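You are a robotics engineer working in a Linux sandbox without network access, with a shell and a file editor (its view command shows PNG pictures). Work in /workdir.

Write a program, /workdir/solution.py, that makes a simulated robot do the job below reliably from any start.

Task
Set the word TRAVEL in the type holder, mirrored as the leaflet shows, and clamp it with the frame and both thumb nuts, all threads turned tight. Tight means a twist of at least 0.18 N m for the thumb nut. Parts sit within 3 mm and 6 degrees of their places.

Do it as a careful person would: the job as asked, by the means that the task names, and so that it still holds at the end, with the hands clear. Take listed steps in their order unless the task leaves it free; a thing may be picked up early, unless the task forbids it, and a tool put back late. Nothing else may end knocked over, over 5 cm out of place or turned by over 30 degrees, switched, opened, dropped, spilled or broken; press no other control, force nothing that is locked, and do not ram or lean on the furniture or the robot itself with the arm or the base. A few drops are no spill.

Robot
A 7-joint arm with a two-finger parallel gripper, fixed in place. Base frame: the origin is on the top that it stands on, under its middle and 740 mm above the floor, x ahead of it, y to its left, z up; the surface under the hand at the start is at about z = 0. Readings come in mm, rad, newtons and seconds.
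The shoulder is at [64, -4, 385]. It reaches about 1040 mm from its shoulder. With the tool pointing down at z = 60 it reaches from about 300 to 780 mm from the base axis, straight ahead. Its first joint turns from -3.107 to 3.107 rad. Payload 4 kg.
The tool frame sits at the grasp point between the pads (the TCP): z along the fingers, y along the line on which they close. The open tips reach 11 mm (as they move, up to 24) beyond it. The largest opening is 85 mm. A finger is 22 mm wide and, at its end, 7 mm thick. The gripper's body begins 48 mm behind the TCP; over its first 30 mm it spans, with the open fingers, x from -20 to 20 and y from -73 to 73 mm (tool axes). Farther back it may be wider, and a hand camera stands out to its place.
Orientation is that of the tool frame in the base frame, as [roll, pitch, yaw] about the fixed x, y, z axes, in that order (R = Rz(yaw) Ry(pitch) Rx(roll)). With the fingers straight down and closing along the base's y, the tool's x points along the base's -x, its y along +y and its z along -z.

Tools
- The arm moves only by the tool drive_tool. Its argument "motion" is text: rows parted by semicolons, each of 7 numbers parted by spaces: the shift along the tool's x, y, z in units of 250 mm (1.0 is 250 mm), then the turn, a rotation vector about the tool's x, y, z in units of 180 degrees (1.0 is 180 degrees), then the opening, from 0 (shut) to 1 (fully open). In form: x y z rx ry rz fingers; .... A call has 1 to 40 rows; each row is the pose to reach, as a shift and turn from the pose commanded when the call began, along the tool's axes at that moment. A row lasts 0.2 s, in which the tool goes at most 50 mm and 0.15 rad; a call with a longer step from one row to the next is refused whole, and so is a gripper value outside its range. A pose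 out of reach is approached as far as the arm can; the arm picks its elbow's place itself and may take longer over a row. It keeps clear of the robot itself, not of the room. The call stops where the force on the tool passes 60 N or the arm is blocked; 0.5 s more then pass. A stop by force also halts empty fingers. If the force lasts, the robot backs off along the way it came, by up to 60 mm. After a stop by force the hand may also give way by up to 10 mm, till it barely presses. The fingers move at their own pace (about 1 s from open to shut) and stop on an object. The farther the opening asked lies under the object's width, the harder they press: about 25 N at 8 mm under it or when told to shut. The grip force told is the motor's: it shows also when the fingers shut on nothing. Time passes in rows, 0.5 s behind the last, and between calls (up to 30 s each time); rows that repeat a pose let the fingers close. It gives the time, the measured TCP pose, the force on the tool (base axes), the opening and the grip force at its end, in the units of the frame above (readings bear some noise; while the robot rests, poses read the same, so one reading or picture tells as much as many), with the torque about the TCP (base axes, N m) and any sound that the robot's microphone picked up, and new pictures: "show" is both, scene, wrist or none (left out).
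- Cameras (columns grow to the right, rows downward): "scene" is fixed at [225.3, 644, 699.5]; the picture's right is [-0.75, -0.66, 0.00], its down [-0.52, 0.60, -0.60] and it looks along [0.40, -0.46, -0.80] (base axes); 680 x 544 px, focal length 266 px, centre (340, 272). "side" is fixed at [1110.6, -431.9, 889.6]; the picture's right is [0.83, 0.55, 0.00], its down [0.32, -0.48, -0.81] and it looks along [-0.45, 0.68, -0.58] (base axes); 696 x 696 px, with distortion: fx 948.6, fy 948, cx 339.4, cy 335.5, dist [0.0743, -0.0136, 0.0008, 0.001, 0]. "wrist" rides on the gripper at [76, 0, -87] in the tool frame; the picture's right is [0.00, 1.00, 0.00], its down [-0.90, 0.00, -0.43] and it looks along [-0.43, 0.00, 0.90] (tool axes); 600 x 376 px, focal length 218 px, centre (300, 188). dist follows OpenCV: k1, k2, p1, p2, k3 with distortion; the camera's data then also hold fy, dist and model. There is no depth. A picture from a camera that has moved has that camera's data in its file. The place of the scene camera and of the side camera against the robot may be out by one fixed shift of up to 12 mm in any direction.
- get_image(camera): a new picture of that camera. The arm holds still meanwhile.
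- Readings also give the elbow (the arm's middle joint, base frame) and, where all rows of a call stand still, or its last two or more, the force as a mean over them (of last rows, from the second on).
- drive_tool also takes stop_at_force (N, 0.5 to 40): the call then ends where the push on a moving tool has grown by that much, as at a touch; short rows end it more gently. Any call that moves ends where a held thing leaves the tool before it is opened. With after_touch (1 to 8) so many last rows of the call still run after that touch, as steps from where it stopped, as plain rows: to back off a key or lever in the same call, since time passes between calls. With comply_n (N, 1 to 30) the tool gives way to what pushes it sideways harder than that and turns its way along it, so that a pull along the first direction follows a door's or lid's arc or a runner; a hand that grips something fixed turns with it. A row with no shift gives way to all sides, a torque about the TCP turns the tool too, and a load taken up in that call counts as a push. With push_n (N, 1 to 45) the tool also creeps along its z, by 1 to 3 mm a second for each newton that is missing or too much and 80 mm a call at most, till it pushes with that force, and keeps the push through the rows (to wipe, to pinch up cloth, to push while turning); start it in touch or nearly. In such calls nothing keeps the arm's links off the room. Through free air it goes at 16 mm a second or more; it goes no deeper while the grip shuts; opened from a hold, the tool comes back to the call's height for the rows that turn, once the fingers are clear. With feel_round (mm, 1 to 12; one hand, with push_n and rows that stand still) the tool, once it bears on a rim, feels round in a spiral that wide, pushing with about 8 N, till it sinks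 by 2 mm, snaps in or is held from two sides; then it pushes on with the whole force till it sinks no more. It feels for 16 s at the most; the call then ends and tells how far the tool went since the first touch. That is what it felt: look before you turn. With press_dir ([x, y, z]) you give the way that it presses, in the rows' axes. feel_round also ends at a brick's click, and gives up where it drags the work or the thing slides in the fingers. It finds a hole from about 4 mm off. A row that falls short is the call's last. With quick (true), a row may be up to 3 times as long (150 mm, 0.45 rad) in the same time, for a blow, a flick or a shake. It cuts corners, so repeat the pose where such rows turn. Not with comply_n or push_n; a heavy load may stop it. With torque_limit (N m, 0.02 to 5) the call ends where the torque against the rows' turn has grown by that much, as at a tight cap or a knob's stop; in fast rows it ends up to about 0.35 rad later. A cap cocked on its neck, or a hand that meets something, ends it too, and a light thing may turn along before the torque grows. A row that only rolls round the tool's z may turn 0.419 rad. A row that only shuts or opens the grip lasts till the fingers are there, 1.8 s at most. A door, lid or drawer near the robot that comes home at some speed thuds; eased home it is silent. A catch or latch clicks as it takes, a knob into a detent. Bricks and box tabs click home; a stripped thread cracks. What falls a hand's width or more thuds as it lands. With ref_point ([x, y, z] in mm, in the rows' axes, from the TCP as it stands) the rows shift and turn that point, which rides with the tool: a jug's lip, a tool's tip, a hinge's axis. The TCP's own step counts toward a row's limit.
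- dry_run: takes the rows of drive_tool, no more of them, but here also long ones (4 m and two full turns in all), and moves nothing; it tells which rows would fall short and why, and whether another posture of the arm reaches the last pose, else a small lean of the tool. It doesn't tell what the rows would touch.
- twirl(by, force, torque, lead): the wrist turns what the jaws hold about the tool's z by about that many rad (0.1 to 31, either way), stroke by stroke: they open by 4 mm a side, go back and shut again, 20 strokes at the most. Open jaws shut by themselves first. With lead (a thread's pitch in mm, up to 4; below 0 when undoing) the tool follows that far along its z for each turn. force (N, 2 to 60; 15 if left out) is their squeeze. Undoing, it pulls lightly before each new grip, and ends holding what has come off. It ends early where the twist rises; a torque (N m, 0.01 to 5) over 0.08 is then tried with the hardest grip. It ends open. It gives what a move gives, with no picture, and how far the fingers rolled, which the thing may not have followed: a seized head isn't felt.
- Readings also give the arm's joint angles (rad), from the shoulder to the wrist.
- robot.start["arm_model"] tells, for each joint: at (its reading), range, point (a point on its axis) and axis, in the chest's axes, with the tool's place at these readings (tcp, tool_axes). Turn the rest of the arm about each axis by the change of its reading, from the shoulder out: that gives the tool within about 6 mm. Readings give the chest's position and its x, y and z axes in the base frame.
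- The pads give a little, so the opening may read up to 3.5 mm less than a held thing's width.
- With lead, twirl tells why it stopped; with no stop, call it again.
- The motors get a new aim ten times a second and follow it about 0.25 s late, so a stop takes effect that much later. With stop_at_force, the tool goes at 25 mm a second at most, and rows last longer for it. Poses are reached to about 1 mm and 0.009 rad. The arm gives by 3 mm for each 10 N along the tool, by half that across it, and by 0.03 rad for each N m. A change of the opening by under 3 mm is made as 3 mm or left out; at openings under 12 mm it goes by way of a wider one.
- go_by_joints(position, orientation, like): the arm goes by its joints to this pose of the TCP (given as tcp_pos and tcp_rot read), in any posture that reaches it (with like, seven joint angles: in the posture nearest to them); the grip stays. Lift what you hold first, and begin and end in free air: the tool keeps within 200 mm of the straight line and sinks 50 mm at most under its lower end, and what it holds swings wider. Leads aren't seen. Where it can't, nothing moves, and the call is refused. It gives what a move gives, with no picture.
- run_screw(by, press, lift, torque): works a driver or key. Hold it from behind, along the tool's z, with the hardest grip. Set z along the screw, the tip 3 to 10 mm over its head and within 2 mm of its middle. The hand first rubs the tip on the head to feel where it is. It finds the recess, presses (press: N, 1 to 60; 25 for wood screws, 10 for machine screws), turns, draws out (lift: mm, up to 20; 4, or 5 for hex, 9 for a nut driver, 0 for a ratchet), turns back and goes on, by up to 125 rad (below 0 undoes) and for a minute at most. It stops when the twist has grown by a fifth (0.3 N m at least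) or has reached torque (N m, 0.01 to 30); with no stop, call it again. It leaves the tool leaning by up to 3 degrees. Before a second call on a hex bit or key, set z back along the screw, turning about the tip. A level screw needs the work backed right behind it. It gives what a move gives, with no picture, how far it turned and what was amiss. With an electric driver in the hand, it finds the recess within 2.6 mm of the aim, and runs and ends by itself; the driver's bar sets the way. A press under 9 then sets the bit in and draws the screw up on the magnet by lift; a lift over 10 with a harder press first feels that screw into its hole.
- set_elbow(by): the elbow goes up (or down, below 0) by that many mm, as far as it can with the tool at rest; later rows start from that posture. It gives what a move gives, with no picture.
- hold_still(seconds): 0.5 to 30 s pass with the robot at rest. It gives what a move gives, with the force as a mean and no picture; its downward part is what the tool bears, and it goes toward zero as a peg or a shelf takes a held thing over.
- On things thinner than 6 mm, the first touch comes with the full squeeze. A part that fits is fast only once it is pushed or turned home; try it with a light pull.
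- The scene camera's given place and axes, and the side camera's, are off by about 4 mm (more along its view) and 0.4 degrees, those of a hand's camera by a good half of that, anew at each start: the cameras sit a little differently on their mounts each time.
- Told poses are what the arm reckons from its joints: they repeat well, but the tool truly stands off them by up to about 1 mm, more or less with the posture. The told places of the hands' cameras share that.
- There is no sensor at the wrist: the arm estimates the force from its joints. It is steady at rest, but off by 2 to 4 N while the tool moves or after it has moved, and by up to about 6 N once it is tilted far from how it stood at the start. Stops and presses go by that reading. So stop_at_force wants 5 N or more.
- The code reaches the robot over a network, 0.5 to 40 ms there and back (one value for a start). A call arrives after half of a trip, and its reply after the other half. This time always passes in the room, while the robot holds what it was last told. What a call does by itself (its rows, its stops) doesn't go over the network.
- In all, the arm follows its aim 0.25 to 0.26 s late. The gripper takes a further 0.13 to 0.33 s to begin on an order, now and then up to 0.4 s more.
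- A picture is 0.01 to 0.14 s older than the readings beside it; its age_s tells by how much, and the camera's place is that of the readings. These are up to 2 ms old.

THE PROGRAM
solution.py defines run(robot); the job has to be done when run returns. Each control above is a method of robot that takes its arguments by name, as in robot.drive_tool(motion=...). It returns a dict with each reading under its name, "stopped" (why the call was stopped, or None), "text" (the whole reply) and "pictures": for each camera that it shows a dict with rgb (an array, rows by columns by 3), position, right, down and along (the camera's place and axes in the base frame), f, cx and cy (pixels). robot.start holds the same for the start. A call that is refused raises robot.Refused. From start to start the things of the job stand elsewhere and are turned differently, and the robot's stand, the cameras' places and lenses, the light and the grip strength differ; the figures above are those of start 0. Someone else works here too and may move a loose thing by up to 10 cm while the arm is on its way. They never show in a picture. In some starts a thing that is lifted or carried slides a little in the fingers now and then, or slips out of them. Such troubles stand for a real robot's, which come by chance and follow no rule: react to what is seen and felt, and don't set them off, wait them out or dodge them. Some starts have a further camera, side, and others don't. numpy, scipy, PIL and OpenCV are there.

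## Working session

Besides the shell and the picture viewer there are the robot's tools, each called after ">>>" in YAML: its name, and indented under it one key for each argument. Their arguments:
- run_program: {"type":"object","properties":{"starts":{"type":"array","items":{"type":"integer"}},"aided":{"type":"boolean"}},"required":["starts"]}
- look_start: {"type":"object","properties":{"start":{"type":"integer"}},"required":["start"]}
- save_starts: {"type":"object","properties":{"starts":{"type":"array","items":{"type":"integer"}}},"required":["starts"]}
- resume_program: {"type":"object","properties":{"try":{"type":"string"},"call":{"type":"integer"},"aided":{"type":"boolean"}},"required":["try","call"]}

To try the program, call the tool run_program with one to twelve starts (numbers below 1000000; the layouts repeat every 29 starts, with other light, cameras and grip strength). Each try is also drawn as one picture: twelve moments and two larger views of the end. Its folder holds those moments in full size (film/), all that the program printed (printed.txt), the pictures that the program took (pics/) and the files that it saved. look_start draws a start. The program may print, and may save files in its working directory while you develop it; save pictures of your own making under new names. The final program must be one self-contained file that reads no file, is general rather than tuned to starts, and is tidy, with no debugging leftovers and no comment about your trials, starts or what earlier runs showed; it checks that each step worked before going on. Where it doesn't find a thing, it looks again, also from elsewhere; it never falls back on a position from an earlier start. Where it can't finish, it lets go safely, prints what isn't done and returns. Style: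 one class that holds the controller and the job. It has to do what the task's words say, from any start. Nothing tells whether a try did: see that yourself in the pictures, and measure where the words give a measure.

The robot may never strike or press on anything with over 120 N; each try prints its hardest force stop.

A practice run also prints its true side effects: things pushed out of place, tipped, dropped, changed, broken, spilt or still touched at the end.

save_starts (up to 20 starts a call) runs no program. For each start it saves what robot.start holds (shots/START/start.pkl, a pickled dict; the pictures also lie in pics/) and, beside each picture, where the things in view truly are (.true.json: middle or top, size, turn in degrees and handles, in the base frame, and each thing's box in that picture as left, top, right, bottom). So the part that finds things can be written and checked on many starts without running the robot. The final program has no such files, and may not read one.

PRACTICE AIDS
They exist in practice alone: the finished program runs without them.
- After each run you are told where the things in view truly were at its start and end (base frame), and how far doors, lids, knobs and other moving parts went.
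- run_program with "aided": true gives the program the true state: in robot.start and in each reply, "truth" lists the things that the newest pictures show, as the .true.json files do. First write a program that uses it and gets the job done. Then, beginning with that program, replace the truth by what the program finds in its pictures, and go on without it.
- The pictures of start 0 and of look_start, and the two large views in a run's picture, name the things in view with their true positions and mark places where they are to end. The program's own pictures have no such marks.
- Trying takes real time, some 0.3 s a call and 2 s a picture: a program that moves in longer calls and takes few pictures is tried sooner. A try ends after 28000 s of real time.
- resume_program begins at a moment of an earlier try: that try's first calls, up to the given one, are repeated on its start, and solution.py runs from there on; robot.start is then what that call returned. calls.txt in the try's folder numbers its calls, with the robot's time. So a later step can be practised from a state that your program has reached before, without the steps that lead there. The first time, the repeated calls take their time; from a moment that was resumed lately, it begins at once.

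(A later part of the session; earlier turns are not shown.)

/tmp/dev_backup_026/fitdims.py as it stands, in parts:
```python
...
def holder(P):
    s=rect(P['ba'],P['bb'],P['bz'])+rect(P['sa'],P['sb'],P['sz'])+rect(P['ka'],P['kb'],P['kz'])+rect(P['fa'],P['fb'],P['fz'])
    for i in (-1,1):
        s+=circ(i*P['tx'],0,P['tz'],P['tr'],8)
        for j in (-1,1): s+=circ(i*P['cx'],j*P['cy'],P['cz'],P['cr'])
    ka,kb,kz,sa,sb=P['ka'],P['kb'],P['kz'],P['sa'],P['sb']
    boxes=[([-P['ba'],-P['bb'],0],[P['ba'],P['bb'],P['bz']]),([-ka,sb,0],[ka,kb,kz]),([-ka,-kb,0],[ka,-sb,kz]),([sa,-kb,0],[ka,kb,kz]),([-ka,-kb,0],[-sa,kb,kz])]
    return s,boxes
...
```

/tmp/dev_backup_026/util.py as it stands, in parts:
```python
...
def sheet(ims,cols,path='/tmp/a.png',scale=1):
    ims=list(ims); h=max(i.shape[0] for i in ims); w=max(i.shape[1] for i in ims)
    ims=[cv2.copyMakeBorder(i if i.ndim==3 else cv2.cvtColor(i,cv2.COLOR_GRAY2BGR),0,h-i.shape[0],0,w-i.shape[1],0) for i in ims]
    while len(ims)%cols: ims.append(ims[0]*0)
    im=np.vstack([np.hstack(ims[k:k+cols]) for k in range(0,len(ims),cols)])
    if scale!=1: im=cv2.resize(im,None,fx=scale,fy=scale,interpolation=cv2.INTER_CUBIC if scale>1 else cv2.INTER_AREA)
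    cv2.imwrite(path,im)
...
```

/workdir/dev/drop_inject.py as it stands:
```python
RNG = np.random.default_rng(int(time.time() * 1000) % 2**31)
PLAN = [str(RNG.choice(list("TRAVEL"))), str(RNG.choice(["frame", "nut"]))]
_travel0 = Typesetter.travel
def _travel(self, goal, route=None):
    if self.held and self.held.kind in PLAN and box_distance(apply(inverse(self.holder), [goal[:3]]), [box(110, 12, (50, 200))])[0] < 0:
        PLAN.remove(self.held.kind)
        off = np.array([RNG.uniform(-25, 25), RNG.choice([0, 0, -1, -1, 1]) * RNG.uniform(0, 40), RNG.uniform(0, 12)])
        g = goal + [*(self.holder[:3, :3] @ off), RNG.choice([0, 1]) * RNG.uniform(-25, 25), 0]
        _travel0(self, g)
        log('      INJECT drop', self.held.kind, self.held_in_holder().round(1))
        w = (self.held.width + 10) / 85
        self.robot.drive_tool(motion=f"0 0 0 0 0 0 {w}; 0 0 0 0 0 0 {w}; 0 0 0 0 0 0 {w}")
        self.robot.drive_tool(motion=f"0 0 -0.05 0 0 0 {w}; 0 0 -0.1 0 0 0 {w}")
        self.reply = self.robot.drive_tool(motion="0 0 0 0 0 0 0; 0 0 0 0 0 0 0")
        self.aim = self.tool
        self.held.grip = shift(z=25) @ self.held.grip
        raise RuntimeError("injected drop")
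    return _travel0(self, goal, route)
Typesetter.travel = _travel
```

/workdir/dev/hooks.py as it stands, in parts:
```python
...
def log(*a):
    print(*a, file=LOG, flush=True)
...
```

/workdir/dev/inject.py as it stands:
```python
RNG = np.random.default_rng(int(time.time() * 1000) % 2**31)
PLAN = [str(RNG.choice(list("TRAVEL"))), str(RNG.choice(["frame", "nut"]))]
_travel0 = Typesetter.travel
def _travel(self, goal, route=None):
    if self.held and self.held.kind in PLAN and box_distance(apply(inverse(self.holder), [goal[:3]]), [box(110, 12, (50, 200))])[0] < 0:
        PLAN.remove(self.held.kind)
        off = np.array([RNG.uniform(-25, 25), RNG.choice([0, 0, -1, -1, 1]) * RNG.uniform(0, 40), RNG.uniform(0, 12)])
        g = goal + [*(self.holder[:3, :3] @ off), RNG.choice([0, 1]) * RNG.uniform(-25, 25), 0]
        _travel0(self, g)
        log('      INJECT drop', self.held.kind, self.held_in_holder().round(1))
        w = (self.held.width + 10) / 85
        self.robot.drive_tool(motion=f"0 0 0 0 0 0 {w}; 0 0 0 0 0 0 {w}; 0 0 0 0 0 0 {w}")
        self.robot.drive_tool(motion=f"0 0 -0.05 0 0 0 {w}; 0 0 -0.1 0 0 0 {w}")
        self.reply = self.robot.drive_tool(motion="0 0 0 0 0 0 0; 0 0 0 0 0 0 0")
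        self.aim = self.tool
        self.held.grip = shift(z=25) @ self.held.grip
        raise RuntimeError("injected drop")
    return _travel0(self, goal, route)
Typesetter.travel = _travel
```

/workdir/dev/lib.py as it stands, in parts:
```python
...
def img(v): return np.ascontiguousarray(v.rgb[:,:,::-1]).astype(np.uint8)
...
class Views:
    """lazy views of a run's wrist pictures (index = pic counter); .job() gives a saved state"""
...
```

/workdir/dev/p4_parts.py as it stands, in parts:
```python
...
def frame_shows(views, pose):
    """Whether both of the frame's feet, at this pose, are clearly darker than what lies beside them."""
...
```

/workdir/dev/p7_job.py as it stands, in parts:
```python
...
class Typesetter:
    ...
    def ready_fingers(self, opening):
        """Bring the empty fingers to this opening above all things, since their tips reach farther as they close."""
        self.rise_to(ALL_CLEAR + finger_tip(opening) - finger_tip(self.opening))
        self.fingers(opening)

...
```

>>> run_program:
  starts: [130,131,132,133,134,135,136,137]
  aided: true

```text
start 130: the program ran to its end; ended at 2188 s after 907 calls; force stops 0; side effects: none; picture: runs/032_start130/film.png
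truly, at the start (base frame, mm): letter t sort middle [366.0, -238.0, 12.0], turned 140.0 degrees; letter r sort middle [448.0, -55.0, 12.0], turned 0.0 degrees; letter a sort middle [585.0, -199.0, 12.0], turned 102.0 degrees; letter v sort middle [477.0, -330.0, 10.0], turned 135.0 degrees; letter e sort middle [552.0, -162.0, 12.0], turned -125.0 degrees; letter l sort middle [627.0, -114.0, 12.0], turned 59.0 degrees; clamp frame middle [689.0, -170.0, 13.0], turned 44.0 degrees; thumb nut middle [804.0, -2.0, 7.0], turned 58.0 degrees; thumb nut middle [769.0, 40.0, 7.0], turned -163.0 degrees; leaflet middle [408.0, 156.0, 133.0], turned 38.0 degrees
truly, at the end (base frame, mm): letter t sort middle [633.0, -10.0, 42.0], turned 45.0 degrees; letter r sort middle [622.0, -21.0, 42.0], turned 45.0 degrees; letter a sort middle [611.0, -32.0, 42.0], turned 45.0 degrees; letter v sort middle [600.0, -44.0, 42.0], turned 45.0 degrees; letter e sort middle [588.0, -55.0, 42.0], turned 45.0 degrees; letter l sort middle [577.0, -67.0, 42.0], turned 46.0 degrees; clamp frame middle [605.0, -39.0, 37.0], turned 45.0 degrees; thumb nut middle [672.0, 28.0, 36.0], turned -102.0 degrees; thumb nut middle [537.0, -106.0, 36.0], turned 32.0 degrees; leaflet middle [408.0, 156.0, 133.0], turned 38.0 degrees; letter f sort middle [467.0, -172.0, 18.0], turned 45.0 degrees; type board middle [470.0, -209.0, 5.0], turned 45.0 degrees; letter k sort middle [547.0, -251.0, 18.0], turned 45.0 degrees; knobbed cover middle [226.0, -247.0, 9.0], turned -135.0 degrees; stud box middle [170.0, -191.0, 10.0], turned -135.0 degrees
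Trouble with the step 'set the T': the T has left the fingers.
Trouble with the step 'set the V': injected drop.
Trouble with the step 'start the first nut': injected drop.
Trouble with the step 'start the first nut': the nut has left the fingers.
Trouble with the step 'start the first nut': the nut can't be taken from above.
The word is set and clamped.
cpu 166 t 2188 calls 907 pics 237 arm 87

start 131: the program ran to its end; ended at 1491 s after 825 calls; force stops 0; side effects: none; picture: runs/032_start131/film.png
truly, at the start (base frame, mm): letter t sort middle [459.0, -49.0, 12.0], turned 26.0 degrees; letter r sort middle [350.0, -254.0, 18.0], turned 171.0 degrees; letter a sort middle [643.0, -254.0, 12.0], turned 84.0 degrees; letter v sort middle [256.0, -215.0, 12.0], turned -43.0 degrees; letter e sort middle [415.0, -123.0, 12.0], turned -140.0 degrees; letter l sort middle [359.0, -211.0, 18.0], turned 41.0 degrees; clamp frame middle [653.0, -128.0, 13.0], turned 48.0 degrees; thumb nut middle [611.0, 77.0, 7.0], turned -107.0 degrees; thumb nut middle [780.0, -35.0, 7.0], turned -109.0 degrees; leaflet middle [377.0, 89.0, 133.0], turned 39.0 degrees; letter f sort middle [409.0, -240.0, 18.0], turned 56.0 degrees
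truly, at the end (base frame, mm): letter t sort middle [598.0, -45.0, 42.0], turned 45.0 degrees; letter r sort middle [587.0, -57.0, 42.0], turned 45.0 degrees; letter a sort middle [576.0, -68.0, 42.0], turned 45.0 degrees; letter v sort middle [564.0, -79.0, 42.0], turned 45.0 degrees; letter e sort middle [553.0, -91.0, 42.0], turned 45.0 degrees; letter l sort middle [541.0, -103.0, 42.0], turned 45.0 degrees; clamp frame middle [379.0, -376.0, 22.0], turned 111.0 degrees; thumb nut middle [611.0, 77.0, 7.0], turned -107.0 degrees; thumb nut middle [780.0, -35.0, 7.0], turned -109.0 degrees; leaflet middle [377.0, 89.0, 133.0], turned 39.0 degrees; letter f sort middle [409.0, -240.0, 18.0], turned 56.0 degrees; letter k sort middle [502.0, -303.0, 18.0], turned 56.0 degrees; type board middle [419.0, -275.0, 5.0], turned 56.0 degrees
Trouble with the step 'set the R': the fingers didn't get hold of the R.
Trouble with the step 'set the E': the E has left the fingers.
Trouble with the step 'lay the frame on': injected drop.
Trouble with the step 'lay the frame on': no frame is to be found.
Trouble with the step 'lay the frame on': the frame sits badly in the fingers.
Trouble with the step 'recover': the frame has left the fingers.
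Trouble with the step 'lay the frame on': no frame is to be found.
Trouble with the step 'lay the frame on': no frame is to be found.
Trouble with the step 'lay the frame on': no frame is to be found.
Trouble with the step 'lay the frame on': no frame is to be found.
Trouble with the step 'lay the frame on': no frame is to be found.
Not done: lay the frame on, start the first nut, tighten the first nut, start the second nut, tighten the second nut.
cpu 105 t 1491 calls 825 pics 294 arm 141

start 132: the program ran to its end; ended at 670 s after 356 calls; force stops 0; side effects: none; picture: runs/032_start132/film.png
truly, at the start (base frame, mm): letter t sort middle [300.0, -326.0, 12.0], turned -122.0 degrees; letter r sort middle [615.0, -307.0, 12.0], turned -97.0 degrees; letter a sort middle [438.0, -93.0, 12.0], turned 77.0 degrees; letter v sort middle [363.0, -430.0, 12.0], turned 18.0 degrees; letter e sort middle [383.0, -281.0, 18.0], turned -37.0 degrees; letter l sort middle [321.0, -377.0, 12.0], turned 79.0 degrees; clamp frame middle [578.0, -223.0, 13.0], turned -113.0 degrees; thumb nut middle [678.0, -6.0, 7.0], turned 63.0 degrees; thumb nut middle [500.0, -12.0, 7.0], turned 75.0 degrees; letter f sort middle [397.0, -243.0, 18.0], turned 45.0 degrees; letter k sort middle [476.0, -322.0, 18.0], turned 45.0 degrees; type board middle [400.0, -279.0, 5.0], turned 45.0 degrees; knobbed cover middle [156.0, -318.0, 9.0], turned -135.0 degrees; leaflet middle [340.0, 57.0, 133.0], turned 46.0 degrees; stud box middle [99.0, -262.0, 10.0], turned -135.0 degrees
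truly, at the end (base frame, mm): letter t sort middle [563.0, -81.0, 42.0], turned 45.0 degrees; letter r sort middle [551.0, -92.0, 42.0], turned 45.0 degrees; letter a sort middle [529.0, -112.0, 44.0], turned -45.0 degrees; letter v sort middle [363.0, -430.0, 12.0], turned 18.0 degrees; letter e sort middle [383.0, -281.0, 18.0], turned -37.0 degrees; letter l sort middle [321.0, -377.0, 12.0], turned 79.0 degrees; clamp frame middle [578.0, -223.0, 13.0], turned -113.0 degrees; thumb nut middle [678.0, -6.0, 7.0], turned 63.0 degrees; thumb nut middle [500.0, -12.0, 7.0], turned 75.0 degrees; letter k sort middle [476.0, -322.0, 18.0], turned 45.0 degrees; letter f sort middle [397.0, -243.0, 18.0], turned 45.0 degrees; type board middle [400.0, -279.0, 5.0], turned 45.0 degrees; leaflet middle [340.0, 57.0, 133.0], turned 46.0 degrees
Trouble with the step 'set the A': injected drop.
Trouble with the step 'set the A': the fingers didn't get hold of the sort.
Trouble with the step 'set the A': the fingers didn't get hold of the sort.
Trouble with the step 'set the A': the fingers didn't get hold of the sort.
Trouble with the step 'set the A': the fingers didn't get hold of the sort.
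Trouble with the step 'set the A': the fingers didn't get hold of the sort.
Trouble with the step 'set the A': the fingers didn't get hold of the sort.
Trouble with the step 'set the A': the fingers didn't get hold of the sort.
Not done: set the A, set the V, set the E, set the L, lay the frame on, start the first nut, tighten the first nut, start the second nut, tighten the second nut.
cpu 115 t 670 calls 356 pics 127 arm 142

start 133: the program ran to its end; ended at 870 s after 463 calls; force stops 0; side effects: none; picture: runs/032_start133/film.png
truly, at the start (base frame, mm): letter t sort middle [664.0, -237.0, 12.0], turned 7.0 degrees; letter r sort middle [368.0, -177.0, 8.0], turned -163.0 degrees; letter a sort middle [503.0, 39.0, 12.0], turned -19.0 degrees; letter v sort middle [592.0, -162.0, 12.0], turned -129.0 degrees; letter e sort middle [501.0, -52.0, 12.0], turned -112.0 degrees; letter l sort middle [543.0, -337.0, 8.0], turned 125.0 degrees; clamp frame middle [751.0, -78.0, 13.0], turned 44.0 degrees; thumb nut middle [854.0, 169.0, 7.0], turned -25.0 degrees; thumb nut middle [850.0, 67.0, 7.0], turned 159.0 degrees; letter f sort middle [482.0, -151.0, 18.0], turned 40.0 degrees; letter k sort middle [554.0, -237.0, 18.0], turned 40.0 degrees; type board middle [482.0, -187.0, 5.0], turned 40.0 degrees; leaflet middle [394.0, 128.0, 133.0], turned 49.0 degrees; knobbed cover middle [262.0, -212.0, 9.0], turned -135.0 degrees; stud box middle [205.0, -156.0, 10.0], turned -135.0 degrees
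truly, at the end (base frame, mm): letter t sort middle [668.0, 25.0, 42.0], turned 46.0 degrees; letter r sort middle [640.0, -3.0, 44.0], turned 135.0 degrees; letter a sort middle [503.0, 39.0, 12.0], turned -19.0 degrees; letter v sort middle [592.0, -162.0, 12.0], turned -129.0 degrees; letter e sort middle [501.0, -52.0, 12.0], turned -112.0 degrees; letter l sort middle [435.0, -325.0, 12.0], turned -84.0 degrees; clamp frame middle [751.0, -78.0, 13.0], turned 44.0 degrees; thumb nut middle [854.0, 169.0, 7.0], turned -25.0 degrees; thumb nut middle [850.0, 67.0, 7.0], turned 159.0 degrees; leaflet middle [394.0, 128.0, 133.0], turned 49.0 degrees; letter f sort middle [482.0, -151.0, 18.0], turned 40.0 degrees; type board middle [482.0, -187.0, 5.0], turned 40.0 degrees; letter k sort middle [554.0, -237.0, 18.0], turned 40.0 degrees
Trouble with the step 'set the R': injected drop.
Trouble with the step 'set the R': the fingers didn't get hold of the sort.
Trouble with the step 'set the R': a move ended early (stopped in row 3: the held thing left the tool; the commanded pose is now the measured one).
Trouble with the step 'set the R': a move ended early (stopped in row 1: the held thing left the tool; the commanded pose is now the measured one).
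Trouble with the step 'set the R': the fingers didn't get hold of the sort.
Trouble with the step 'set the R': a move ended early (stopped in row 3: the held thing left the tool; the commanded pose is now the measured one).
Trouble with the step 'set the R': a move ended early (stopped in row 2: the held thing left the tool; the commanded pose is now the measured one).
Trouble with the step 'set the R': the fingers didn't get hold of the sort.
Not done: set the R, set the A, set the V, set the E, set the L, lay the frame on, start the first nut, tighten the first nut, start the second nut, tighten the second nut.
cpu 151 t 870 calls 463 pics 157 arm 99

start 134: the program ran to its end; ended at 1055 s after 629 calls; force stops 0; side effects: none; picture: runs/032_start134/film.png
truly, at the start (base frame, mm): letter t sort middle [270.0, -173.0, 12.0], turned -162.0 degrees; letter r sort middle [230.0, -219.0, 12.0], turned -150.0 degrees; letter a sort middle [314.0, -288.0, 12.0], turned 118.0 degrees; letter v sort middle [404.0, -354.0, 12.0], turned 137.0 degrees; letter e sort middle [426.0, -71.0, 12.0], turned -105.0 degrees; letter l sort middle [372.0, -319.0, 12.0], turned -28.0 degrees; clamp frame middle [626.0, -176.0, 13.0], turned -124.0 degrees; thumb nut middle [810.0, -53.0, 7.0], turned -81.0 degrees; thumb nut middle [780.0, 23.0, 7.0], turned 105.0 degrees; letter k sort middle [511.0, -286.0, 18.0], turned 45.0 degrees; letter f sort middle [432.0, -207.0, 18.0], turned 45.0 degrees; type board middle [435.0, -244.0, 5.0], turned 45.0 degrees; leaflet middle [404.0, 91.0, 133.0], turned 45.0 degrees
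truly, at the end (base frame, mm): 
Trouble with the step 'set the A': injected drop.
Trouble with the step 'lay the frame on': injected drop.
Trouble with the step 'lay the frame on': the hand can't get at the frame.
Trouble with the step 'lay the frame on': the hand can't get at the frame.
Trouble with the step 'lay the frame on': the hand can't get at the frame.
Trouble with the step 'lay the frame on': no frame is to be found.
Trouble with the step 'lay the frame on': the hand can't get at the frame.
Trouble with the step 'lay the frame on': the hand can't get at the frame.
Trouble with the step 'lay the frame on': the hand can't get at the frame.
Not done: lay the frame on, start the first nut, tighten the first nut, start the second nut, tighten the second nut.
cpu 89 t 1055 calls 629 pics 220 arm 142

start 135: the program ran to its end; ended at 1776 s after 625 calls; force stops 0; side effects: none; picture: runs/032_start135/film.png
truly, at the start (base frame, mm): letter t sort middle [364.0, -304.0, 12.0], turned -128.0 degrees; letter r sort middle [494.0, -71.0, 12.0], turned 88.0 degrees; letter a sort middle [254.0, -152.0, 12.0], turned 175.0 degrees; letter v sort middle [644.0, -226.0, 12.0], turned 47.0 degrees; letter e sort middle [407.0, -360.0, 12.0], turned -100.0 degrees; letter l sort middle [594.0, -171.0, 12.0], turned -96.0 degrees; clamp frame middle [701.0, -84.0, 13.0], turned 22.0 degrees; thumb nut middle [748.0, 181.0, 7.0], turned 68.0 degrees; thumb nut middle [586.0, 65.0, 7.0], turned -155.0 degrees; letter k sort middle [547.0, -251.0, 18.0], turned 45.0 degrees; letter f sort middle [467.0, -172.0, 18.0], turned 45.0 degrees; type board middle [470.0, -209.0, 5.0], turned 45.0 degrees; knobbed cover middle [226.0, -247.0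, 9.0], turned -135.0 degrees; leaflet middle [386.0, 74.0, 133.0], turned 44.0 degrees; stud box middle [170.0, -191.0, 10.0], turned -135.0 degrees
truly, at the end (base frame, mm): letter t sort middle [633.0, -10.0, 42.0], turned 45.0 degrees; letter r sort middle [622.0, -22.0, 42.0], turned 45.0 degrees; letter a sort middle [611.0, -33.0, 42.0], turned 45.0 degrees; letter v sort middle [600.0, -44.0, 42.0], turned 45.0 degrees; letter e sort middle [588.0, -55.0, 42.0], turned 45.0 degrees; letter l sort middle [576.0, -67.0, 42.0], turned 45.0 degrees; clamp frame middle [605.0, -39.0, 37.0], turned 45.0 degrees; thumb nut middle [672.0, 28.0, 36.0], turned -173.0 degrees; thumb nut middle [537.0, -106.0, 36.0], turned -116.0 degrees; leaflet middle [386.0, 74.0, 133.0], turned 44.0 degrees; letter f sort middle [467.0, -172.0, 18.0], turned 45.0 degrees; type board middle [470.0, -209.0, 5.0], turned 45.0 degrees; letter k sort middle [547.0, -251.0, 18.0], turned 45.0 degrees
Trouble with the step 'set the T': the fingers didn't get hold of the T.
Trouble with the step 'set the V': injected drop.
Trouble with the step 'start the first nut': injected drop.
The word is set and clamped.
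cpu 85 t 1776 calls 625 pics 167 arm 140

start 136: the program ran to its end; ended at 2238 s after 1474 calls; force stops 0; side effects: none; picture: runs/032_start136/film.png
truly, at the start (base frame, mm): letter t sort middle [358.0, 399.0, 12.0], turned 132.0 degrees; letter r sort middle [632.0, 378.0, 12.0], turned -5.0 degrees; letter a sort middle [510.0, 392.0, 12.0], turned 9.0 degrees; letter v sort middle [577.0, 165.0, 12.0], turned 131.0 degrees; letter e sort middle [464.0, 197.0, 12.0], turned -155.0 degrees; letter l sort middle [534.0, 163.0, 12.0], turned 58.0 degrees; clamp frame middle [580.0, 510.0, 13.0], turned 92.0 degrees; thumb nut middle [427.0, 687.0, 7.0], turned -56.0 degrees; thumb nut middle [497.0, 653.0, 7.0], turned -56.0 degrees; leaflet middle [201.0, 454.0, 133.0], turned 89.0 degrees; letter f sort middle [452.0, 309.0, 18.0], turned 90.0 degrees; type board middle [480.0, 285.0, 5.0], turned 90.0 degrees
truly, at the end (base frame, mm): letter t sort middle [455.0, 541.0, 42.0], turned 90.0 degrees; letter r sort middle [455.0, 525.0, 42.0], turned 90.0 degrees; letter a sort middle [455.0, 509.0, 42.0], turned 90.0 degrees; letter v sort middle [455.0, 493.0, 42.0], turned 90.0 degrees; letter e sort middle [455.0, 477.0, 42.0], turned 90.0 degrees; letter l sort middle [456.0, 460.0, 42.0], turned 90.0 degrees; clamp frame middle [457.0, 499.0, 42.0], turned 90.0 degrees; thumb nut middle [427.0, 687.0, 7.0], turned -56.0 degrees; thumb nut middle [497.0, 653.0, 7.0], turned -56.0 degrees; letter k sort middle [564.0, 309.0, 18.0], turned 90.0 degrees; letter f sort middle [452.0, 309.0, 18.0], turned 90.0 degrees; type board middle [480.0, 285.0, 5.0], turned 90.0 degrees; leaflet middle [201.0, 454.0, 133.0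], turned 89.0 degrees
Trouble with the step 'set the T': injected drop.
Trouble with the step 'lay the frame on': injected drop.
Trouble with the step 'lay the frame on': no frame is to be found.
Trouble with the step 'lay the frame on': no frame is to be found.
Trouble with the step 'lay the frame on': no frame is to be found.
Trouble with the step 'lay the frame on': no frame is to be found.
Passing a thing over: a move ended early (the arm was blocked (hand on something outside); the commanded pose is now the measured one).
Trouble with the step 'set the E': no E is to be found.
Trouble with the step 'set the T': no T is to be found.
Trouble with the step 'set the T': no T is to be found.
Trouble with the step 'set the T': no T is to be found.
Trouble with the step 'set the T': no T is to be found.
Trouble with the step 'set the T': no T is to be found.
Trouble with the step 'set the T': no T is to be found.
Not done: set the T, set the R, set the A, set the V, set the E, set the L, lay the frame on, start the first nut, tighten the first nut, start the second nut, tighten the second nut.
cpu 267 t 2238 calls 1473 pics 599 arm 135

start 137: the program ran to its end; ended at 2133 s after 1057 calls; force stops 0; side effects: none; picture: runs/032_start137/film.png
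truly, at the start (base frame, mm): letter t sort middle [563.0, -223.0, 12.0], turned -106.0 degrees; letter r sort middle [638.0, -211.0, 12.0], turned 163.0 degrees; letter a sort middle [450.0, -377.0, 18.0], turned -177.0 degrees; letter v sort middle [479.0, -73.0, 12.0], turned -135.0 degrees; letter e sort middle [359.0, -107.0, 12.0], turned -61.0 degrees; letter l sort middle [431.0, -206.0, 18.0], turned -154.0 degrees; clamp frame middle [712.0, -78.0, 13.0], turned -98.0 degrees; thumb nut middle [657.0, 175.0, 7.0], turned 148.0 degrees; thumb nut middle [556.0, 25.0, 7.0], turned -89.0 degrees; leaflet middle [367.0, 108.0, 133.0], turned 45.0 degrees; letter f sort middle [439.0, -248.0, 18.0], turned 32.0 degrees
truly, at the end (base frame, mm): letter t sort middle [598.0, -46.0, 42.0], turned 45.0 degrees; letter r sort middle [587.0, -57.0, 42.0], turned 45.0 degrees; letter a sort middle [575.0, -68.0, 42.0], turned 45.0 degrees; letter v sort middle [564.0, -79.0, 42.0], turned 45.0 degrees; letter e sort middle [553.0, -91.0, 42.0], turned 45.0 degrees; letter l sort middle [541.0, -103.0, 42.0], turned 44.0 degrees; clamp frame middle [569.0, -74.0, 37.0], turned 45.0 degrees; thumb nut middle [502.0, -141.0, 36.0], turned -123.0 degrees; thumb nut middle [636.0, -7.0, 36.0], turned 42.0 degrees; letter f sort middle [439.0, -248.0, 18.0], turned 32.0 degrees; leaflet middle [367.0, 108.0, 133.0], turned 45.0 degrees; type board middle [433.0, -284.0, 5.0], turned 32.0 degrees; letter k sort middle [498.0, -343.0, 18.0], turned 32.0 degrees; knobbed cover middle [191.0, -283.0, 9.0], turned -135.0 degrees; stud box middle [134.0, -226.0, 10.0], turned -135.0 degrees
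Trouble with the step 'set the R': injected drop.
Trouble with the step 'set the R': the R has left the fingers.
Trouble with the step 'set the R': the R has left the fingers.
Trouble with the step 'set the L': the L has left the fingers.
Trouble with the step 'set the L': no L is to be found.
Trouble with the step 'lay the frame on': injected drop.
Passing a thing over: a move ended early (the arm was blocked (hand on something outside); the commanded pose is now the measured one).
Trouble with the step 'set the T': no T is to be found.
Trouble with the step 'lay the frame on': the frame sits badly in the fingers.
Trouble with the step 'lay the frame on': the frame sits badly in the fingers.
Trouble with the step 'lay the frame on': the frame sits badly in the fingers.
Trouble with the step 'lay the frame on': the frame sits badly in the fingers.
Trouble with the step 'lay the frame on': the frame sits badly in the fingers.
Trouble with the step 'lay the frame on': the frame sits badly in the fingers.
The word is set and clamped.
cpu 113 t 2133 calls 1057 pics 322 arm 132
```

```bash
cd /workdir
for r in runs/02[1-9]_* runs/03*; do grep -n -B4 "has left the fingers" $r/log.txt 2>/dev/null | grep -B3 "STOP\|has left" | awk -v r=$r '{print r": "$0}' | grep -v '!! \(fetch\|set_sort\|start_nut\|lay_frame\|shift_part\)' | cut -c1-10 >/dev/null; done
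python - <<'E'
import glob,re
n=0
for f in sorted(glob.glob('/workdir/runs/0[23]*/log.txt')):
    L=open(f).read().split('\n')
    if not L[0].startswith('locate_holder'): continue
    n+=1
    for i,l in enumerate(L):
        if l.startswith('!!') and 'has left the fingers' in l:
            j=i
            while not re.match(r' *(pick|measure_held|feel|set_down|release) ',L[j]): j-=1
            k=j
            while not L[k].strip().startswith('pick'): k-=1
            ex=[x for x in L[i:i+40] if re.match(r' *-> \[<',x)]
            print(f.split('/')[3],l[3:].split(':')[0],'| last',L[j].split()[0],'| picked',re.search(r'<.*?>',L[k])[0],'| next',ex[0].strip()[:70] if ex else '')
print(n)
E
```

```text
021_start19 set_sort | last feel | picked <L [-100.9, -86.2, 0.0] -140.4> | next -> [<L [-96.9, -86.4, 0.0] -150.3>]
024_start15 set_sort | last feel | picked <T [-59.8, 95.6, 0.0] -18.3> | next -> [<T [-29.9, 66.1, 0.0] -11.3>]
024_start19 set_sort | last feel | picked <R [-100.4, 55.8, 0.0] 43.0> | next -> [<R [-100.5, 55.3, 0.0] 43.3>]
024_start21 set_sort | last feel | picked <T [-75.0, -156.0, 0.0] -157.0> | next -> [<R [-47.6, -144.8, 0.0] 118.0>]
024_start6 set_sort | last feel | picked <L [-257.4, 197.4, 0.0] -105.5> | next -> [<spot [-234.6, 195.9, 0.0] -45.0>]
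025_start60 set_sort | last feel | picked <A [-217.9, -164.5, 0.0] -2.3> | next -> [<V [-94.2, -118.1, 0.0] -96.7>]
025_start60 lay_frame | last feel | picked <frame [40.2, -121.3, 0.0] -151.1> | next -> [<frame [33.4, -108.6, 0.0] 26.3>]
025_start61 lay_frame | last set_down | picked <frame [84.8, -99.9, 0.0] 19.9> | next -> [<frame [95.7, -93.1, 0.0] 16.4>]
025_start68 lay_frame | last feel | picked <frame [-32.3, -110.9, 0.0] -163.8> | next -> [<frame [-32.3, -110.5, 0.0] 17.3>]
025_start69 set_sort | last feel | picked <T [-351.5, -9.5, 0.0] -60.0> | next -> [<T [-253.2, -49.6, 6.0] -42.8>]
025_start69 set_sort | last feel | picked <A [-312.3, 45.0, 0.0] 70.0> | next -> [<spot [-291.4, 66.1, 0.0] -89.9>]
026_start71 start_nut | last set_down | picked <nut [193.4, -128.3, 0.0] -90.0> | next -> [<nut [111.8, -168.1, -5.4] -90.0>]
030_start116 set_sort | last feel | picked <T [-226.5, 55.4, 6.0] -48.0> | next -> [<A [-181.9, 38.2, 6.0] 58.9>, <F [-190.9, 3.3, 6.0] -0.9>]
030_start116 lay_frame | last set_down | picked <frame [68.8, -114.5, 0.0] -178.4> | next -> [<frame [-41.9, -157.2, 0.0] 157.1>]
030_start120 set_sort | last feel | picked <L [-282.7, 133.0, 0.0] 90.0> | next -> [<L [-281.0, 134.7, 0.0] 85.0>]
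030_start121 start_nut | last feel | picked <nut [33.3, 82.1, 0.0] -44.9> | next -> [<nut [-36.4, 67.8, 14.0] -44.9 fallen>]
032_start130 set_sort | last feel | picked <T [-310.1, 27.4, 0.0] 94.6> | next -> [<R [-122.2, 99.9, 0.0] -45.4>]
032_start130 start_nut | last feel | picked <nut [166.5, -115.7, 0.0] -45.1> | next -> [<nut [194.4, -91.2, 14.0] -45.1 fallen>]
032_start131 set_sort | last feel | picked <E [-143.5, 73.6, 0.0] 175.5> | next -> [<spot [-81.1, 72.1, 0.0] -45.0>]
032_start131 recover | last set_down | picked <frame [-345.9, -58.8, -17.8] 104.4> | next 
032_start137 set_sort | last feel | picked <R [-90.3, -79.9, 0.0] 34.2> | next -> [<spot [-89.0, -103.4, 0.0] -45.1>]
032_start137 set_sort | last feel | picked <R [-125.8, -140.1, 0.0] -64.3> | next -> [<sort [-122.9, -131.1, 8.5] 154.9 fallen>]
032_start137 set_sort | last feel | picked <L [-190.8, 4.6, 6.0] 161.0> | next -> [<spot [-403.5, 114.5, 0.0] -45.1>]
47
```

```bash
cd /workdir; cat > dev/lg.sh <<'E'
#!/bin/sh
# lg.sh run pattern lines
grep -A$3 -m1 "$2" /workdir/runs/$1/log.txt | sed 's/row \[<T.*<L[^>]*>\] frame/row-ok frame/; s/<(4, 4)>//' | grep -v '^ *!! \(fetch\|set_sort\|start_nut\|lay_frame\)' | cut -c1-${4:-200}
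E
chmod +x dev/lg.sh; dev/lg.sh 032_start131 "INJECT drop frame" 75
```

```text
      INJECT drop frame [ 22.1 -17.9  59.5]
recover [] t=740 call=392 pic=116
check_holder [] t=740 call=392 pic=116
-> None row-ok frame None nuts [] tight set()
lay_frame [] t=748 call=397 pic=118
  fetch [frame, ] t=748 call=397 pic=118
    find [frame] t=748 call=397 pic=118
      examine_frame [<frame [22.6, -17.7, 0.0] 4.8>] t=748 call=397 pic=118
      -> [] 
      survey [] t=752 call=401 pic=120
      -> None <spot [-399.4, 177.7, 0.0] -45.0>0.14 <spot [-418.4, 120.6, 0.0] -45.0>0.28 <F [-230.8, -3.2, 6.0] 11.0> <K [-209.3, -113.2, 6.0] 10.3> <nut [136.7, 76.5, 0.0] -45.0> <nut [176.7, -121.8
      survey [] t=778 call=417 pic=127
      -> None <spot [-416.3, 118.5, 0.0] -45.0>0.29 <F [-230.8, -3.2, 6.0] 11.0> <K [-209.3, -113.2, 6.0] 10.3> <nut [136.7, 76.5, 0.0] -45.0> <nut [176.7, -121.8, 0.0] -45.0> <frame [27.4, -109.1, 0.
      examine_frame [<frame [27.4, -109.1, 0.0] 174.8>] t=808 call=433 pic=134
      -> [] 
      survey [] t=814 call=437 pic=136
      -> None <spot [-412.1, 177.7, 0.0] -45.0>0.16 <spot [-418.4, 120.6, 0.0] -45.0>0.29 <spot [-230.0, -4.4, 0.0] -45.0>0.42 <spot [-208.9, -110.3, 0.0] -45.0>0.45 <spot [136.4, 78.1, 0.0] -45.0>0.5
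    !! find: no frame is to be found
recover [] t=835 call=452 pic=143
check_holder [] t=835 call=452 pic=143
-> None row-ok frame None nuts [] tight set()
lay_frame [] t=843 call=456 pic=145
  fetch [frame, ] t=843 call=456 pic=145
    find [frame] t=843 call=456 pic=145
      survey [] t=843 call=456 pic=145
      -> None <spot [-429.0, 177.7, 0.0] -45.0>0.14 <spot [-418.4, 120.6, 0.0] -45.0>0.28 <spot [-230.0, -4.4, 0.0] -45.0>0.41 <spot [-206.7, -112.4, 0.0] -45.0>0.44 <spot [136.4, 78.1, 0.0] -45.0>0.5
      survey [] t=870 call=473 pic=152
      -> None <spot [-416.3, 118.5, 0.0] -45.0>0.29 <spot [-230.0, -8.7, 0.0] -45.0>0.43 <spot [-208.9, -114.5, 0.0] -45.0>0.42 <spot [136.4, 78.1, 0.0] -45.0>0.51 <spot [174.4, -121.0, 0.0] -45.0>0.4
      examine_frame [<frame [27.3, -109.0, 0.0] 174.8>] t=901 call=489 pic=159
      -> [<frame [30.0, -112.9, -23.6] 174.8>] 
    -> <frame [30.0, -112.9, -23.6] 174.8> 
    shift_part [<frame [30.0, -112.9, -23.6] 174.8>, ] t=907 call=493 pic=161
      pick [<frame [30.0, -112.9, -23.6] 174.8>, [634.8, -158.6, 21.3, 40.0, 0.0], 36, 52.33] t=912 call=497 pic=163
        feel [[0, 0, -31.95]] t=922 call=500 pic=163
        -> 0.32 tcp(H) [-13.9, -104.9, 21.6] F(H) [-0.4, -1.1, 1.0] w 52.4 
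      set_down [[334.7, -343.6, 50.5, -35.0, 0.0]] t=928 call=503 pic=163
        feel [[0, 0, -37.98]] t=932 call=506 pic=163
        -> -0.36 tcp(H) [-357.1, -23.1, 46.1] F(H) [0.2, -1.3, 1.0] w 36.1 
        release [] t=939 call=508 pic=163
        -> <frame [-349.3, -66.2, -0.9] 100.0> tcp(H) [-356.8, -23.4, 76.9] F(H) [1.4, 0.4, 0.7] w 44.8 
    find [frame] t=942 call=510 pic=163
      examine_frame [<frame [-349.3, -66.2, -0.9] 100.0>] t=942 call=510 pic=163
      -> [] 
      survey [] t=950 call=515 pic=165
      -> None <spot [-418.4, 120.6, 0.0] -45.0>0.29 <spot [-230.0, -4.4, 0.0] -45.0>0.44 <spot [-208.9, -114.5, 0.0] -45.0>0.46 <spot [136.4, 78.1, 0.0] -45.0>0.53 <spot [176.5, -123.1, 0.0] -45.0>0.5
      examine_frame [<frame [-345.2, -58.4, 0.0] 105.1>] t=977 call=531 pic=172
      -> [<frame [-345.9, -58.8, -17.8] 104.4>] 
    -> <frame [-345.9, -58.8, -17.8] 104.4> 
    pick [<frame [-345.9, -58.8, -17.8] 104.4>, [368.2, -359.9, 26.9, -29.6, -20.1], 36, 48] t=984 call=536 pic=174
      feel [[0, 0, -31.92]] t=993 call=539 pic=174
      -> 0.24 tcp(H) [-344.5, -58.6, 27.1] F(H) [2.2, -0.2, 1.9] w 47.6 
  measure_held [] t=1003 call=544 pic=174
  !! measure_held: the frame sits badly in the fingers
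recover [] t=1003 call=545 pic=175
  set_down [[368.2, -359.9, 26.9, -29.6, -20.1]] t=1004 call=546 pic=175
      STOP the held thing left the tool; the commanded pose is now the measured one 5.6
  !! set_down: the frame has left the fingers
!! recover: the frame has left the fingers
recover [] t=1007 call=547 pic=175
check_holder [] t=1007 call=547 pic=175
-> None row-ok frame None nuts [] tight set()
lay_frame [] t=1017 call=552 pic=177
  fetch [frame, ] t=1017 call=552 pic=177
    find [frame] t=1017 call=552 pic=177
      examine_frame [<frame [-326.7, -66.2, 0.0] 108.3>] t=1017 call=552 pic=177
      -> [] 
      survey [] t=1023 call=557 pic=179
      -> None <spot [-513.7, 220.1, 0.0] -45.0>0.08 <spot [-418.4, 175.6, 0.0] -45.0>0.13 <spot [-418.4, 120.6, 0.0] -45.0>0.29 <spot [-230.0, -4.4, 0.0] -45.0>0.40 <spot [-206.7, -112.4, 0.0] -45.0>0
      survey [] t=1050 call=574 pic=186
      -> None <spot [-416.3, 118.5, 0.0] -45.0>0.28 <spot [-230.0, -8.7, 0.0] -45.0>0.42 <spot [-208.9, -114.5, 0.0] -45.0>0.42 <spot [136.4, 78.1, 0.0] -45.0>0.51 <spot [174.4, -121.0, 0.0] -45.0>0.5
      survey [] t=1080 call=590 pic=193
      -> None <spot [-388.8, 179.9, 0.0] -45.0>0.13 <spot [-418.4, 120.6, 0.0] -45.0>0.30 <spot [-230.0, -4.4, 0.0] -45.0>0.42 <spot [-208.9, -114.5, 0.0] -45.0>0.44 <spot [136.4, 78.1, 0.0] -45.0>0.5
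```

```bash
cd /workdir; cat > /tmp/t.py <<'E'
exec(open('/workdir/dev/lib.py').read())
ims=[]
V=Views('032_start131'); ims+=[img(V[i]) for i in (119,135,178)]
for run in ('032_start132','032_start133','032_start134','032_start136','032_start137'):
    V=Views(run); L=open(V.run+'/log.txt').read().split('\n')
    import re
    key='INJECT drop frame' if run[-1] in '467' else 'INJECT drop'
    i=[i for i,l in enumerate(L) if key in l][0]
    k=int(re.search(r'pic=(\d+)',L[i+1] if 'pic=' in L[i+1] else [l for l in L[i:] if 'pic=' in l][0])[1]); print(run,L[i],k)
    ims.append(img(V[k+1]))
sheet(ims,2)
E
python /tmp/t.py
```

```text
032_start132       INJECT drop A [13.4 -2.4 65.1] 44
032_start133       INJECT drop R [29.4  1.  70.1] 58
032_start134       INJECT drop frame [-6.3 -0.2 63. ] 111
032_start136       INJECT drop frame [-2.9  0.7 72.1] 70
032_start137       INJECT drop frame [10.5 -0.2 70.2] 209
```

View /tmp/a.png

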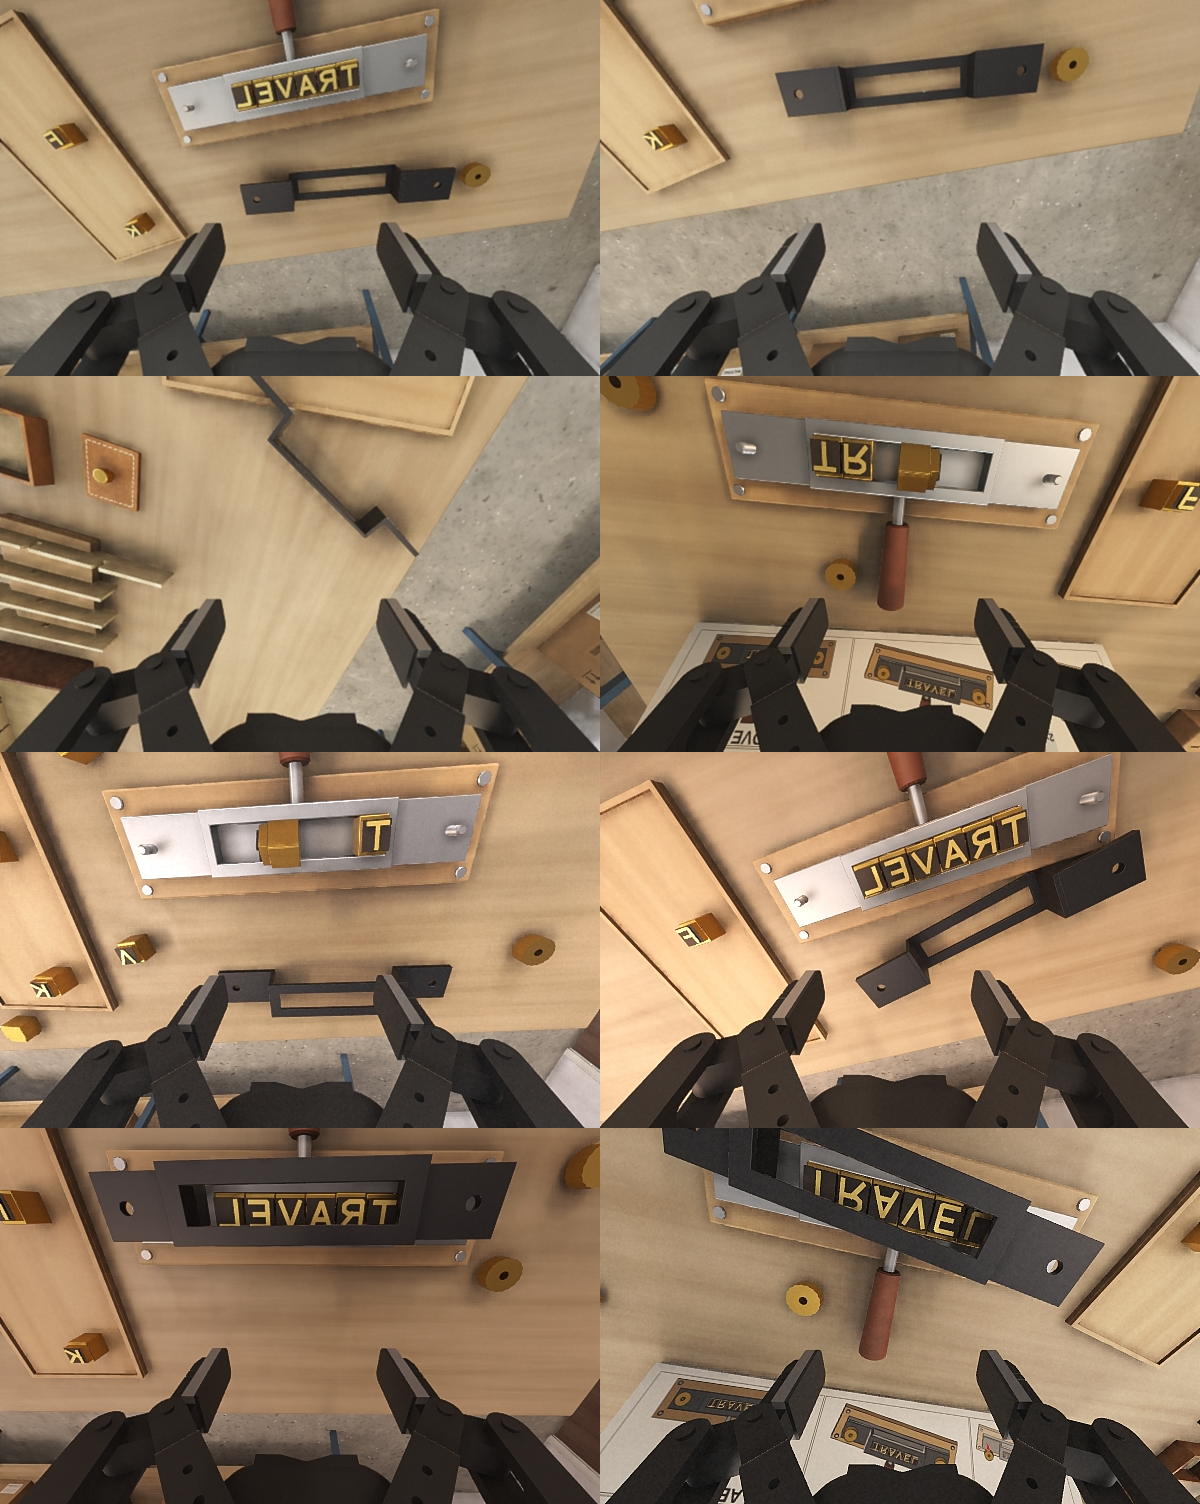

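```bash
cd /workdir; dev/lg.sh 032_start132 "INJECT drop" 50; echo; dev/lg.sh 032_start133 "INJECT drop" 45; python - <<'E'
import json,glob
for r,k in (('032_start132',47),('032_start133',61)):
    print(glob.glob(f'/workdir/runs/{r}/pics/0{k}_*'))
E
```

```text
      INJECT drop A [13.4 -2.4 65.1]
recover [] t=217 call=131 pic=44
check_holder [] t=217 call=131 pic=44
-> None row [<T [40.6, 0.1, 30.0] -0.0>, <R [24.5, 0.2, 30.0] 0.1>] frame None nuts [] tight set()
set_sort [] t=224 call=136 pic=46
  fetch [A, ] t=224 call=136 pic=46
    find [A] t=224 call=136 pic=46
      examine [[153.0, -319.7, 14.5]] t=224 call=136 pic=46
        recognise_fallen [[<view>, <view>], [159.0, -316.7, 14.5]] t=230 call=141 pic=48
      -> [<spot [-412.1, 118.4, 0.0] -45.0>] 
      survey [] t=230 call=141 pic=48
      -> None <spot [-414.2, 120.5, 0.0] -45.0>0.28 <L [-339.6, -38.8, 0.0] 33.9> <V [-347.3, -106.0, 0.0] -26.9> <E [-228.2, -14.8, 6.0] -81.8> <F [-191.1, 2.2, 6.0] -0.3> <K [-190.8, -109.6, 6.0] -0
      examine [[156.0, -316.7, 14.5]] t=255 call=157 pic=55
        recognise_fallen [[<view>, <view>], [156.0, -316.7, 14.5]] t=263 call=162 pic=57
      -> [<spot [-414.2, 120.5, 0.0] -45.0>] 
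      examine [[530.3, -113.1, 56.5]] t=263 call=162 pic=57
        recognise_fallen [[<view>, <view>], [527.3, -113.1, 56.5]] t=272 call=167 pic=59
        -> [sort, ] 
      -> [<sort [-17.6, 2.3, 42.7] -5.0 fallen>] 
    -> <sort [-17.6, 2.3, 42.7] -5.0 fallen> 
    shift_part [<sort [-17.6, 2.3, 42.7] -5.0 fallen>, ] t=288 call=175 pic=63
      pick [<sort [-17.6, 2.3, 42.7] -5.0 fallen>, [518.2, -121.3, 70.2, 39.3, 5.0], 20, 32] t=302 call=179 pic=65
        feel [[0, 0, -32.00]] t=311 call=181 pic=65
        -> -0.20 tcp(H) [-20.1, 2.6, 70.0] F(H) [0.9, 1.5, 1.2] w 32.4 
      !! pick: the fingers didn't get hold of the sort
    !! shift_part: the fingers didn't get hold of the sort
recover [] t=318 call=184 pic=65
check_holder [] t=319 call=185 pic=65
-> None row [<T [40.8, -1.2, 30.0] -0.1>, <R [24.7, -1.1, 30.0] 0.1>] frame None nuts [] tight set()
set_sort [] t=326 call=190 pic=67
  fetch [A, ] t=326 call=190 pic=67
    find [A] t=326 call=190 pic=67
      examine [[530.6, -111.1, 42.7]] t=326 call=190 pic=67
        recognise_fallen [[<view>, <view>], [527.6, -114.1, 56.5]] t=329 call=194 pic=69
        -> [sort, ] 
      -> [<sort [2.8, 0.4, 42.7] 175.0 fallen>] 
    -> <sort [2.8, 0.4, 42.7] 175.0 fallen> 
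    shift_part [<sort [2.8, 0.4, 42.7] 175.0 fallen>, ] t=342 call=202 pic=73
      pick [<sort [2.8, 0.4, 42.7] 175.0 fallen>, [537.4, -105.0, 70.2, -135.5, 5.0], 20, 32.00] t=357 call=206 pic=75
        feel [[0, 0, -32.00]] t=364 call=208 pic=75
        -> -0.09 tcp(H) [4.9, 0.3, 70.1] F(H) [-0.0, -0.3, 1.1] w 31.9 
      !! pick: the fingers didn't get hold of the sort
    !! shift_part: the fingers didn't get hold of the sort
recover [] t=372 call=211 pic=75
check_holder [] t=373 call=212 pic=75
-> None row [<T [41.3, -0.3, 30.0] 0.2>, <R [25.3, -0.2, 30.0] 0.3>] frame None nuts [] tight set()

      INJECT drop R [29.4  1.  70.1]
recover [] t=301 call=173 pic=58
check_holder [] t=301 call=173 pic=58
-> None row [<T [40.3, -0.6, 30.0] 0.5>] frame None nuts [] tight set()
set_sort [] t=310 call=178 pic=60
  fetch [R, ] t=310 call=178 pic=60
    find [R] t=310 call=178 pic=60
      examine [[543.7, -341.3, 7.0]] t=310 call=178 pic=60
        recognise_fallen [[<view>, <view>], [540.7, -338.3, 14.5]] t=314 call=182 pic=62
        -> [sort, ] 
      -> [<sort [-304.0, -156.4, 7.1] -85.0 fallen>] 
    -> <sort [-304.0, -156.4, 7.1] -85.0 fallen> 
    shift_part [<sort [-304.0, -156.4, 7.1] -85.0 fallen>, ] t=330 call=190 pic=66
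      pick [<sort [-304.0, -156.4, 7.1] -85.0 fallen>, [540.7, -336.7, 29.4, -53.6, 0.0], 20, 32.00] t=342 call=194 pic=68
        feel [[0, 0, -31.93]] t=347 call=197 pic=68
        -> 0.17 tcp(H) [-305.8, -164.3, 29.6] F(H) [0.6, -0.1, -0.3] w 31.6 
      set_down [[488.3, -344.2, 30.3, -83.6, 0.0]] t=353 call=200 pic=68
        feel [[0, 0, -37.97]] t=356 call=202 pic=68
        -> 3.30 tcp(H) [-347.8, -132.4, 29.6] F(H) [1.3, 1.2, -1.4] w 20.0 stopped in row 3: the force on the tool 
        release [] t=363 call=204 pic=68
        -> <sort [-342.8, -126.2, 7.0] -67.4 fallen> tcp(H) [-348.2, -132.5, 59.3] F(H) [-0.3, -1.3, -2.0] w 28.0 
    find [R] t=366 call=206 pic=68
      examine [[488.7, -349.9, 14.5]] t=366 call=206 pic=68
        recognise_fallen [[<view>, <view>], [488.7, -346.9, 14.5]] t=371 call=212 pic=70
        -> [sort, ] 
      -> [<sort [-342.3, -126.1, 7.3] -125.0 fallen>] 
    -> <sort [-342.3, -126.1, 7.3] -125.0 fallen> 
    shift_part [<sort [-342.3, -126.1, 7.3] -125.0 fallen>, ] t=385 call=220 pic=74
      pick [<sort [-342.3, -126.1, 7.3] -125.0 fallen>, [490.2, -360.5, 27.7, -83.6, -35.0], 20, 32.00] t=399 call=224 pic=76
        feel [[0, 0, -32.11]] t=406 call=228 pic=76
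        -> -0.04 tcp(H) [-357.0, -145.0, 27.7] F(H) [0.2, -0.4, 0.8] w 32.0 
      set_down [[433.7, -306.2, 24.7, -83.6, 55.0]] t=412 call=231 pic=76
        feel [[0, 0, -37.96]] t=430 call=238 pic=76
        -> 6.58 tcp(H) [-358.9, -67.2, 27.3] F(H) [2.2, 0.2, -2.4] w 20.0 stopped in row 3: the force on the tool 
        release [] t=437 call=240 pic=76
        -> <sort [-371.7, -83.4, 3.6] -128.4> tcp(H) [-359.6, -67.0, 57.2] F(H) [2.4, -0.6, -3.1] w 28.0 
    find [R] t=440 call=242 pic=76
      examine [[436.4, -326.4, 14.5]] t=440 call=242 pic=76
      -> [<L [-371.9, -82.1, 0.0] -128.3>] 
      survey [] t=450 call=250 pic=78
      -> None <spot [-418.4, 120.6, 0.0] -45.0>0.29 <L [-371.9, -82.1, 0.0] -128.3> <F [-216.1, 7.5, 6.0] -5.6> <E [-133.6, 63.7, 0.0] -157.1> <A [-67.3, 126.5, 0.0] -64.1> <K [-226.2, -103.8, 6.0] -5
      examine [[259.1, -215.4, 14.5]] t=472 call=267 pic=85
        recognise_fallen [[<view>, <view>], [262.1, -212.4, 14.5]] t=484 call=273 pic=87
      -> [<spot [-414.2, 120.6, 0.0] -45.0>] 
      examine [[633.5, -14.8, 56.5]] t=484 call=273 pic=87
[]
[]
```

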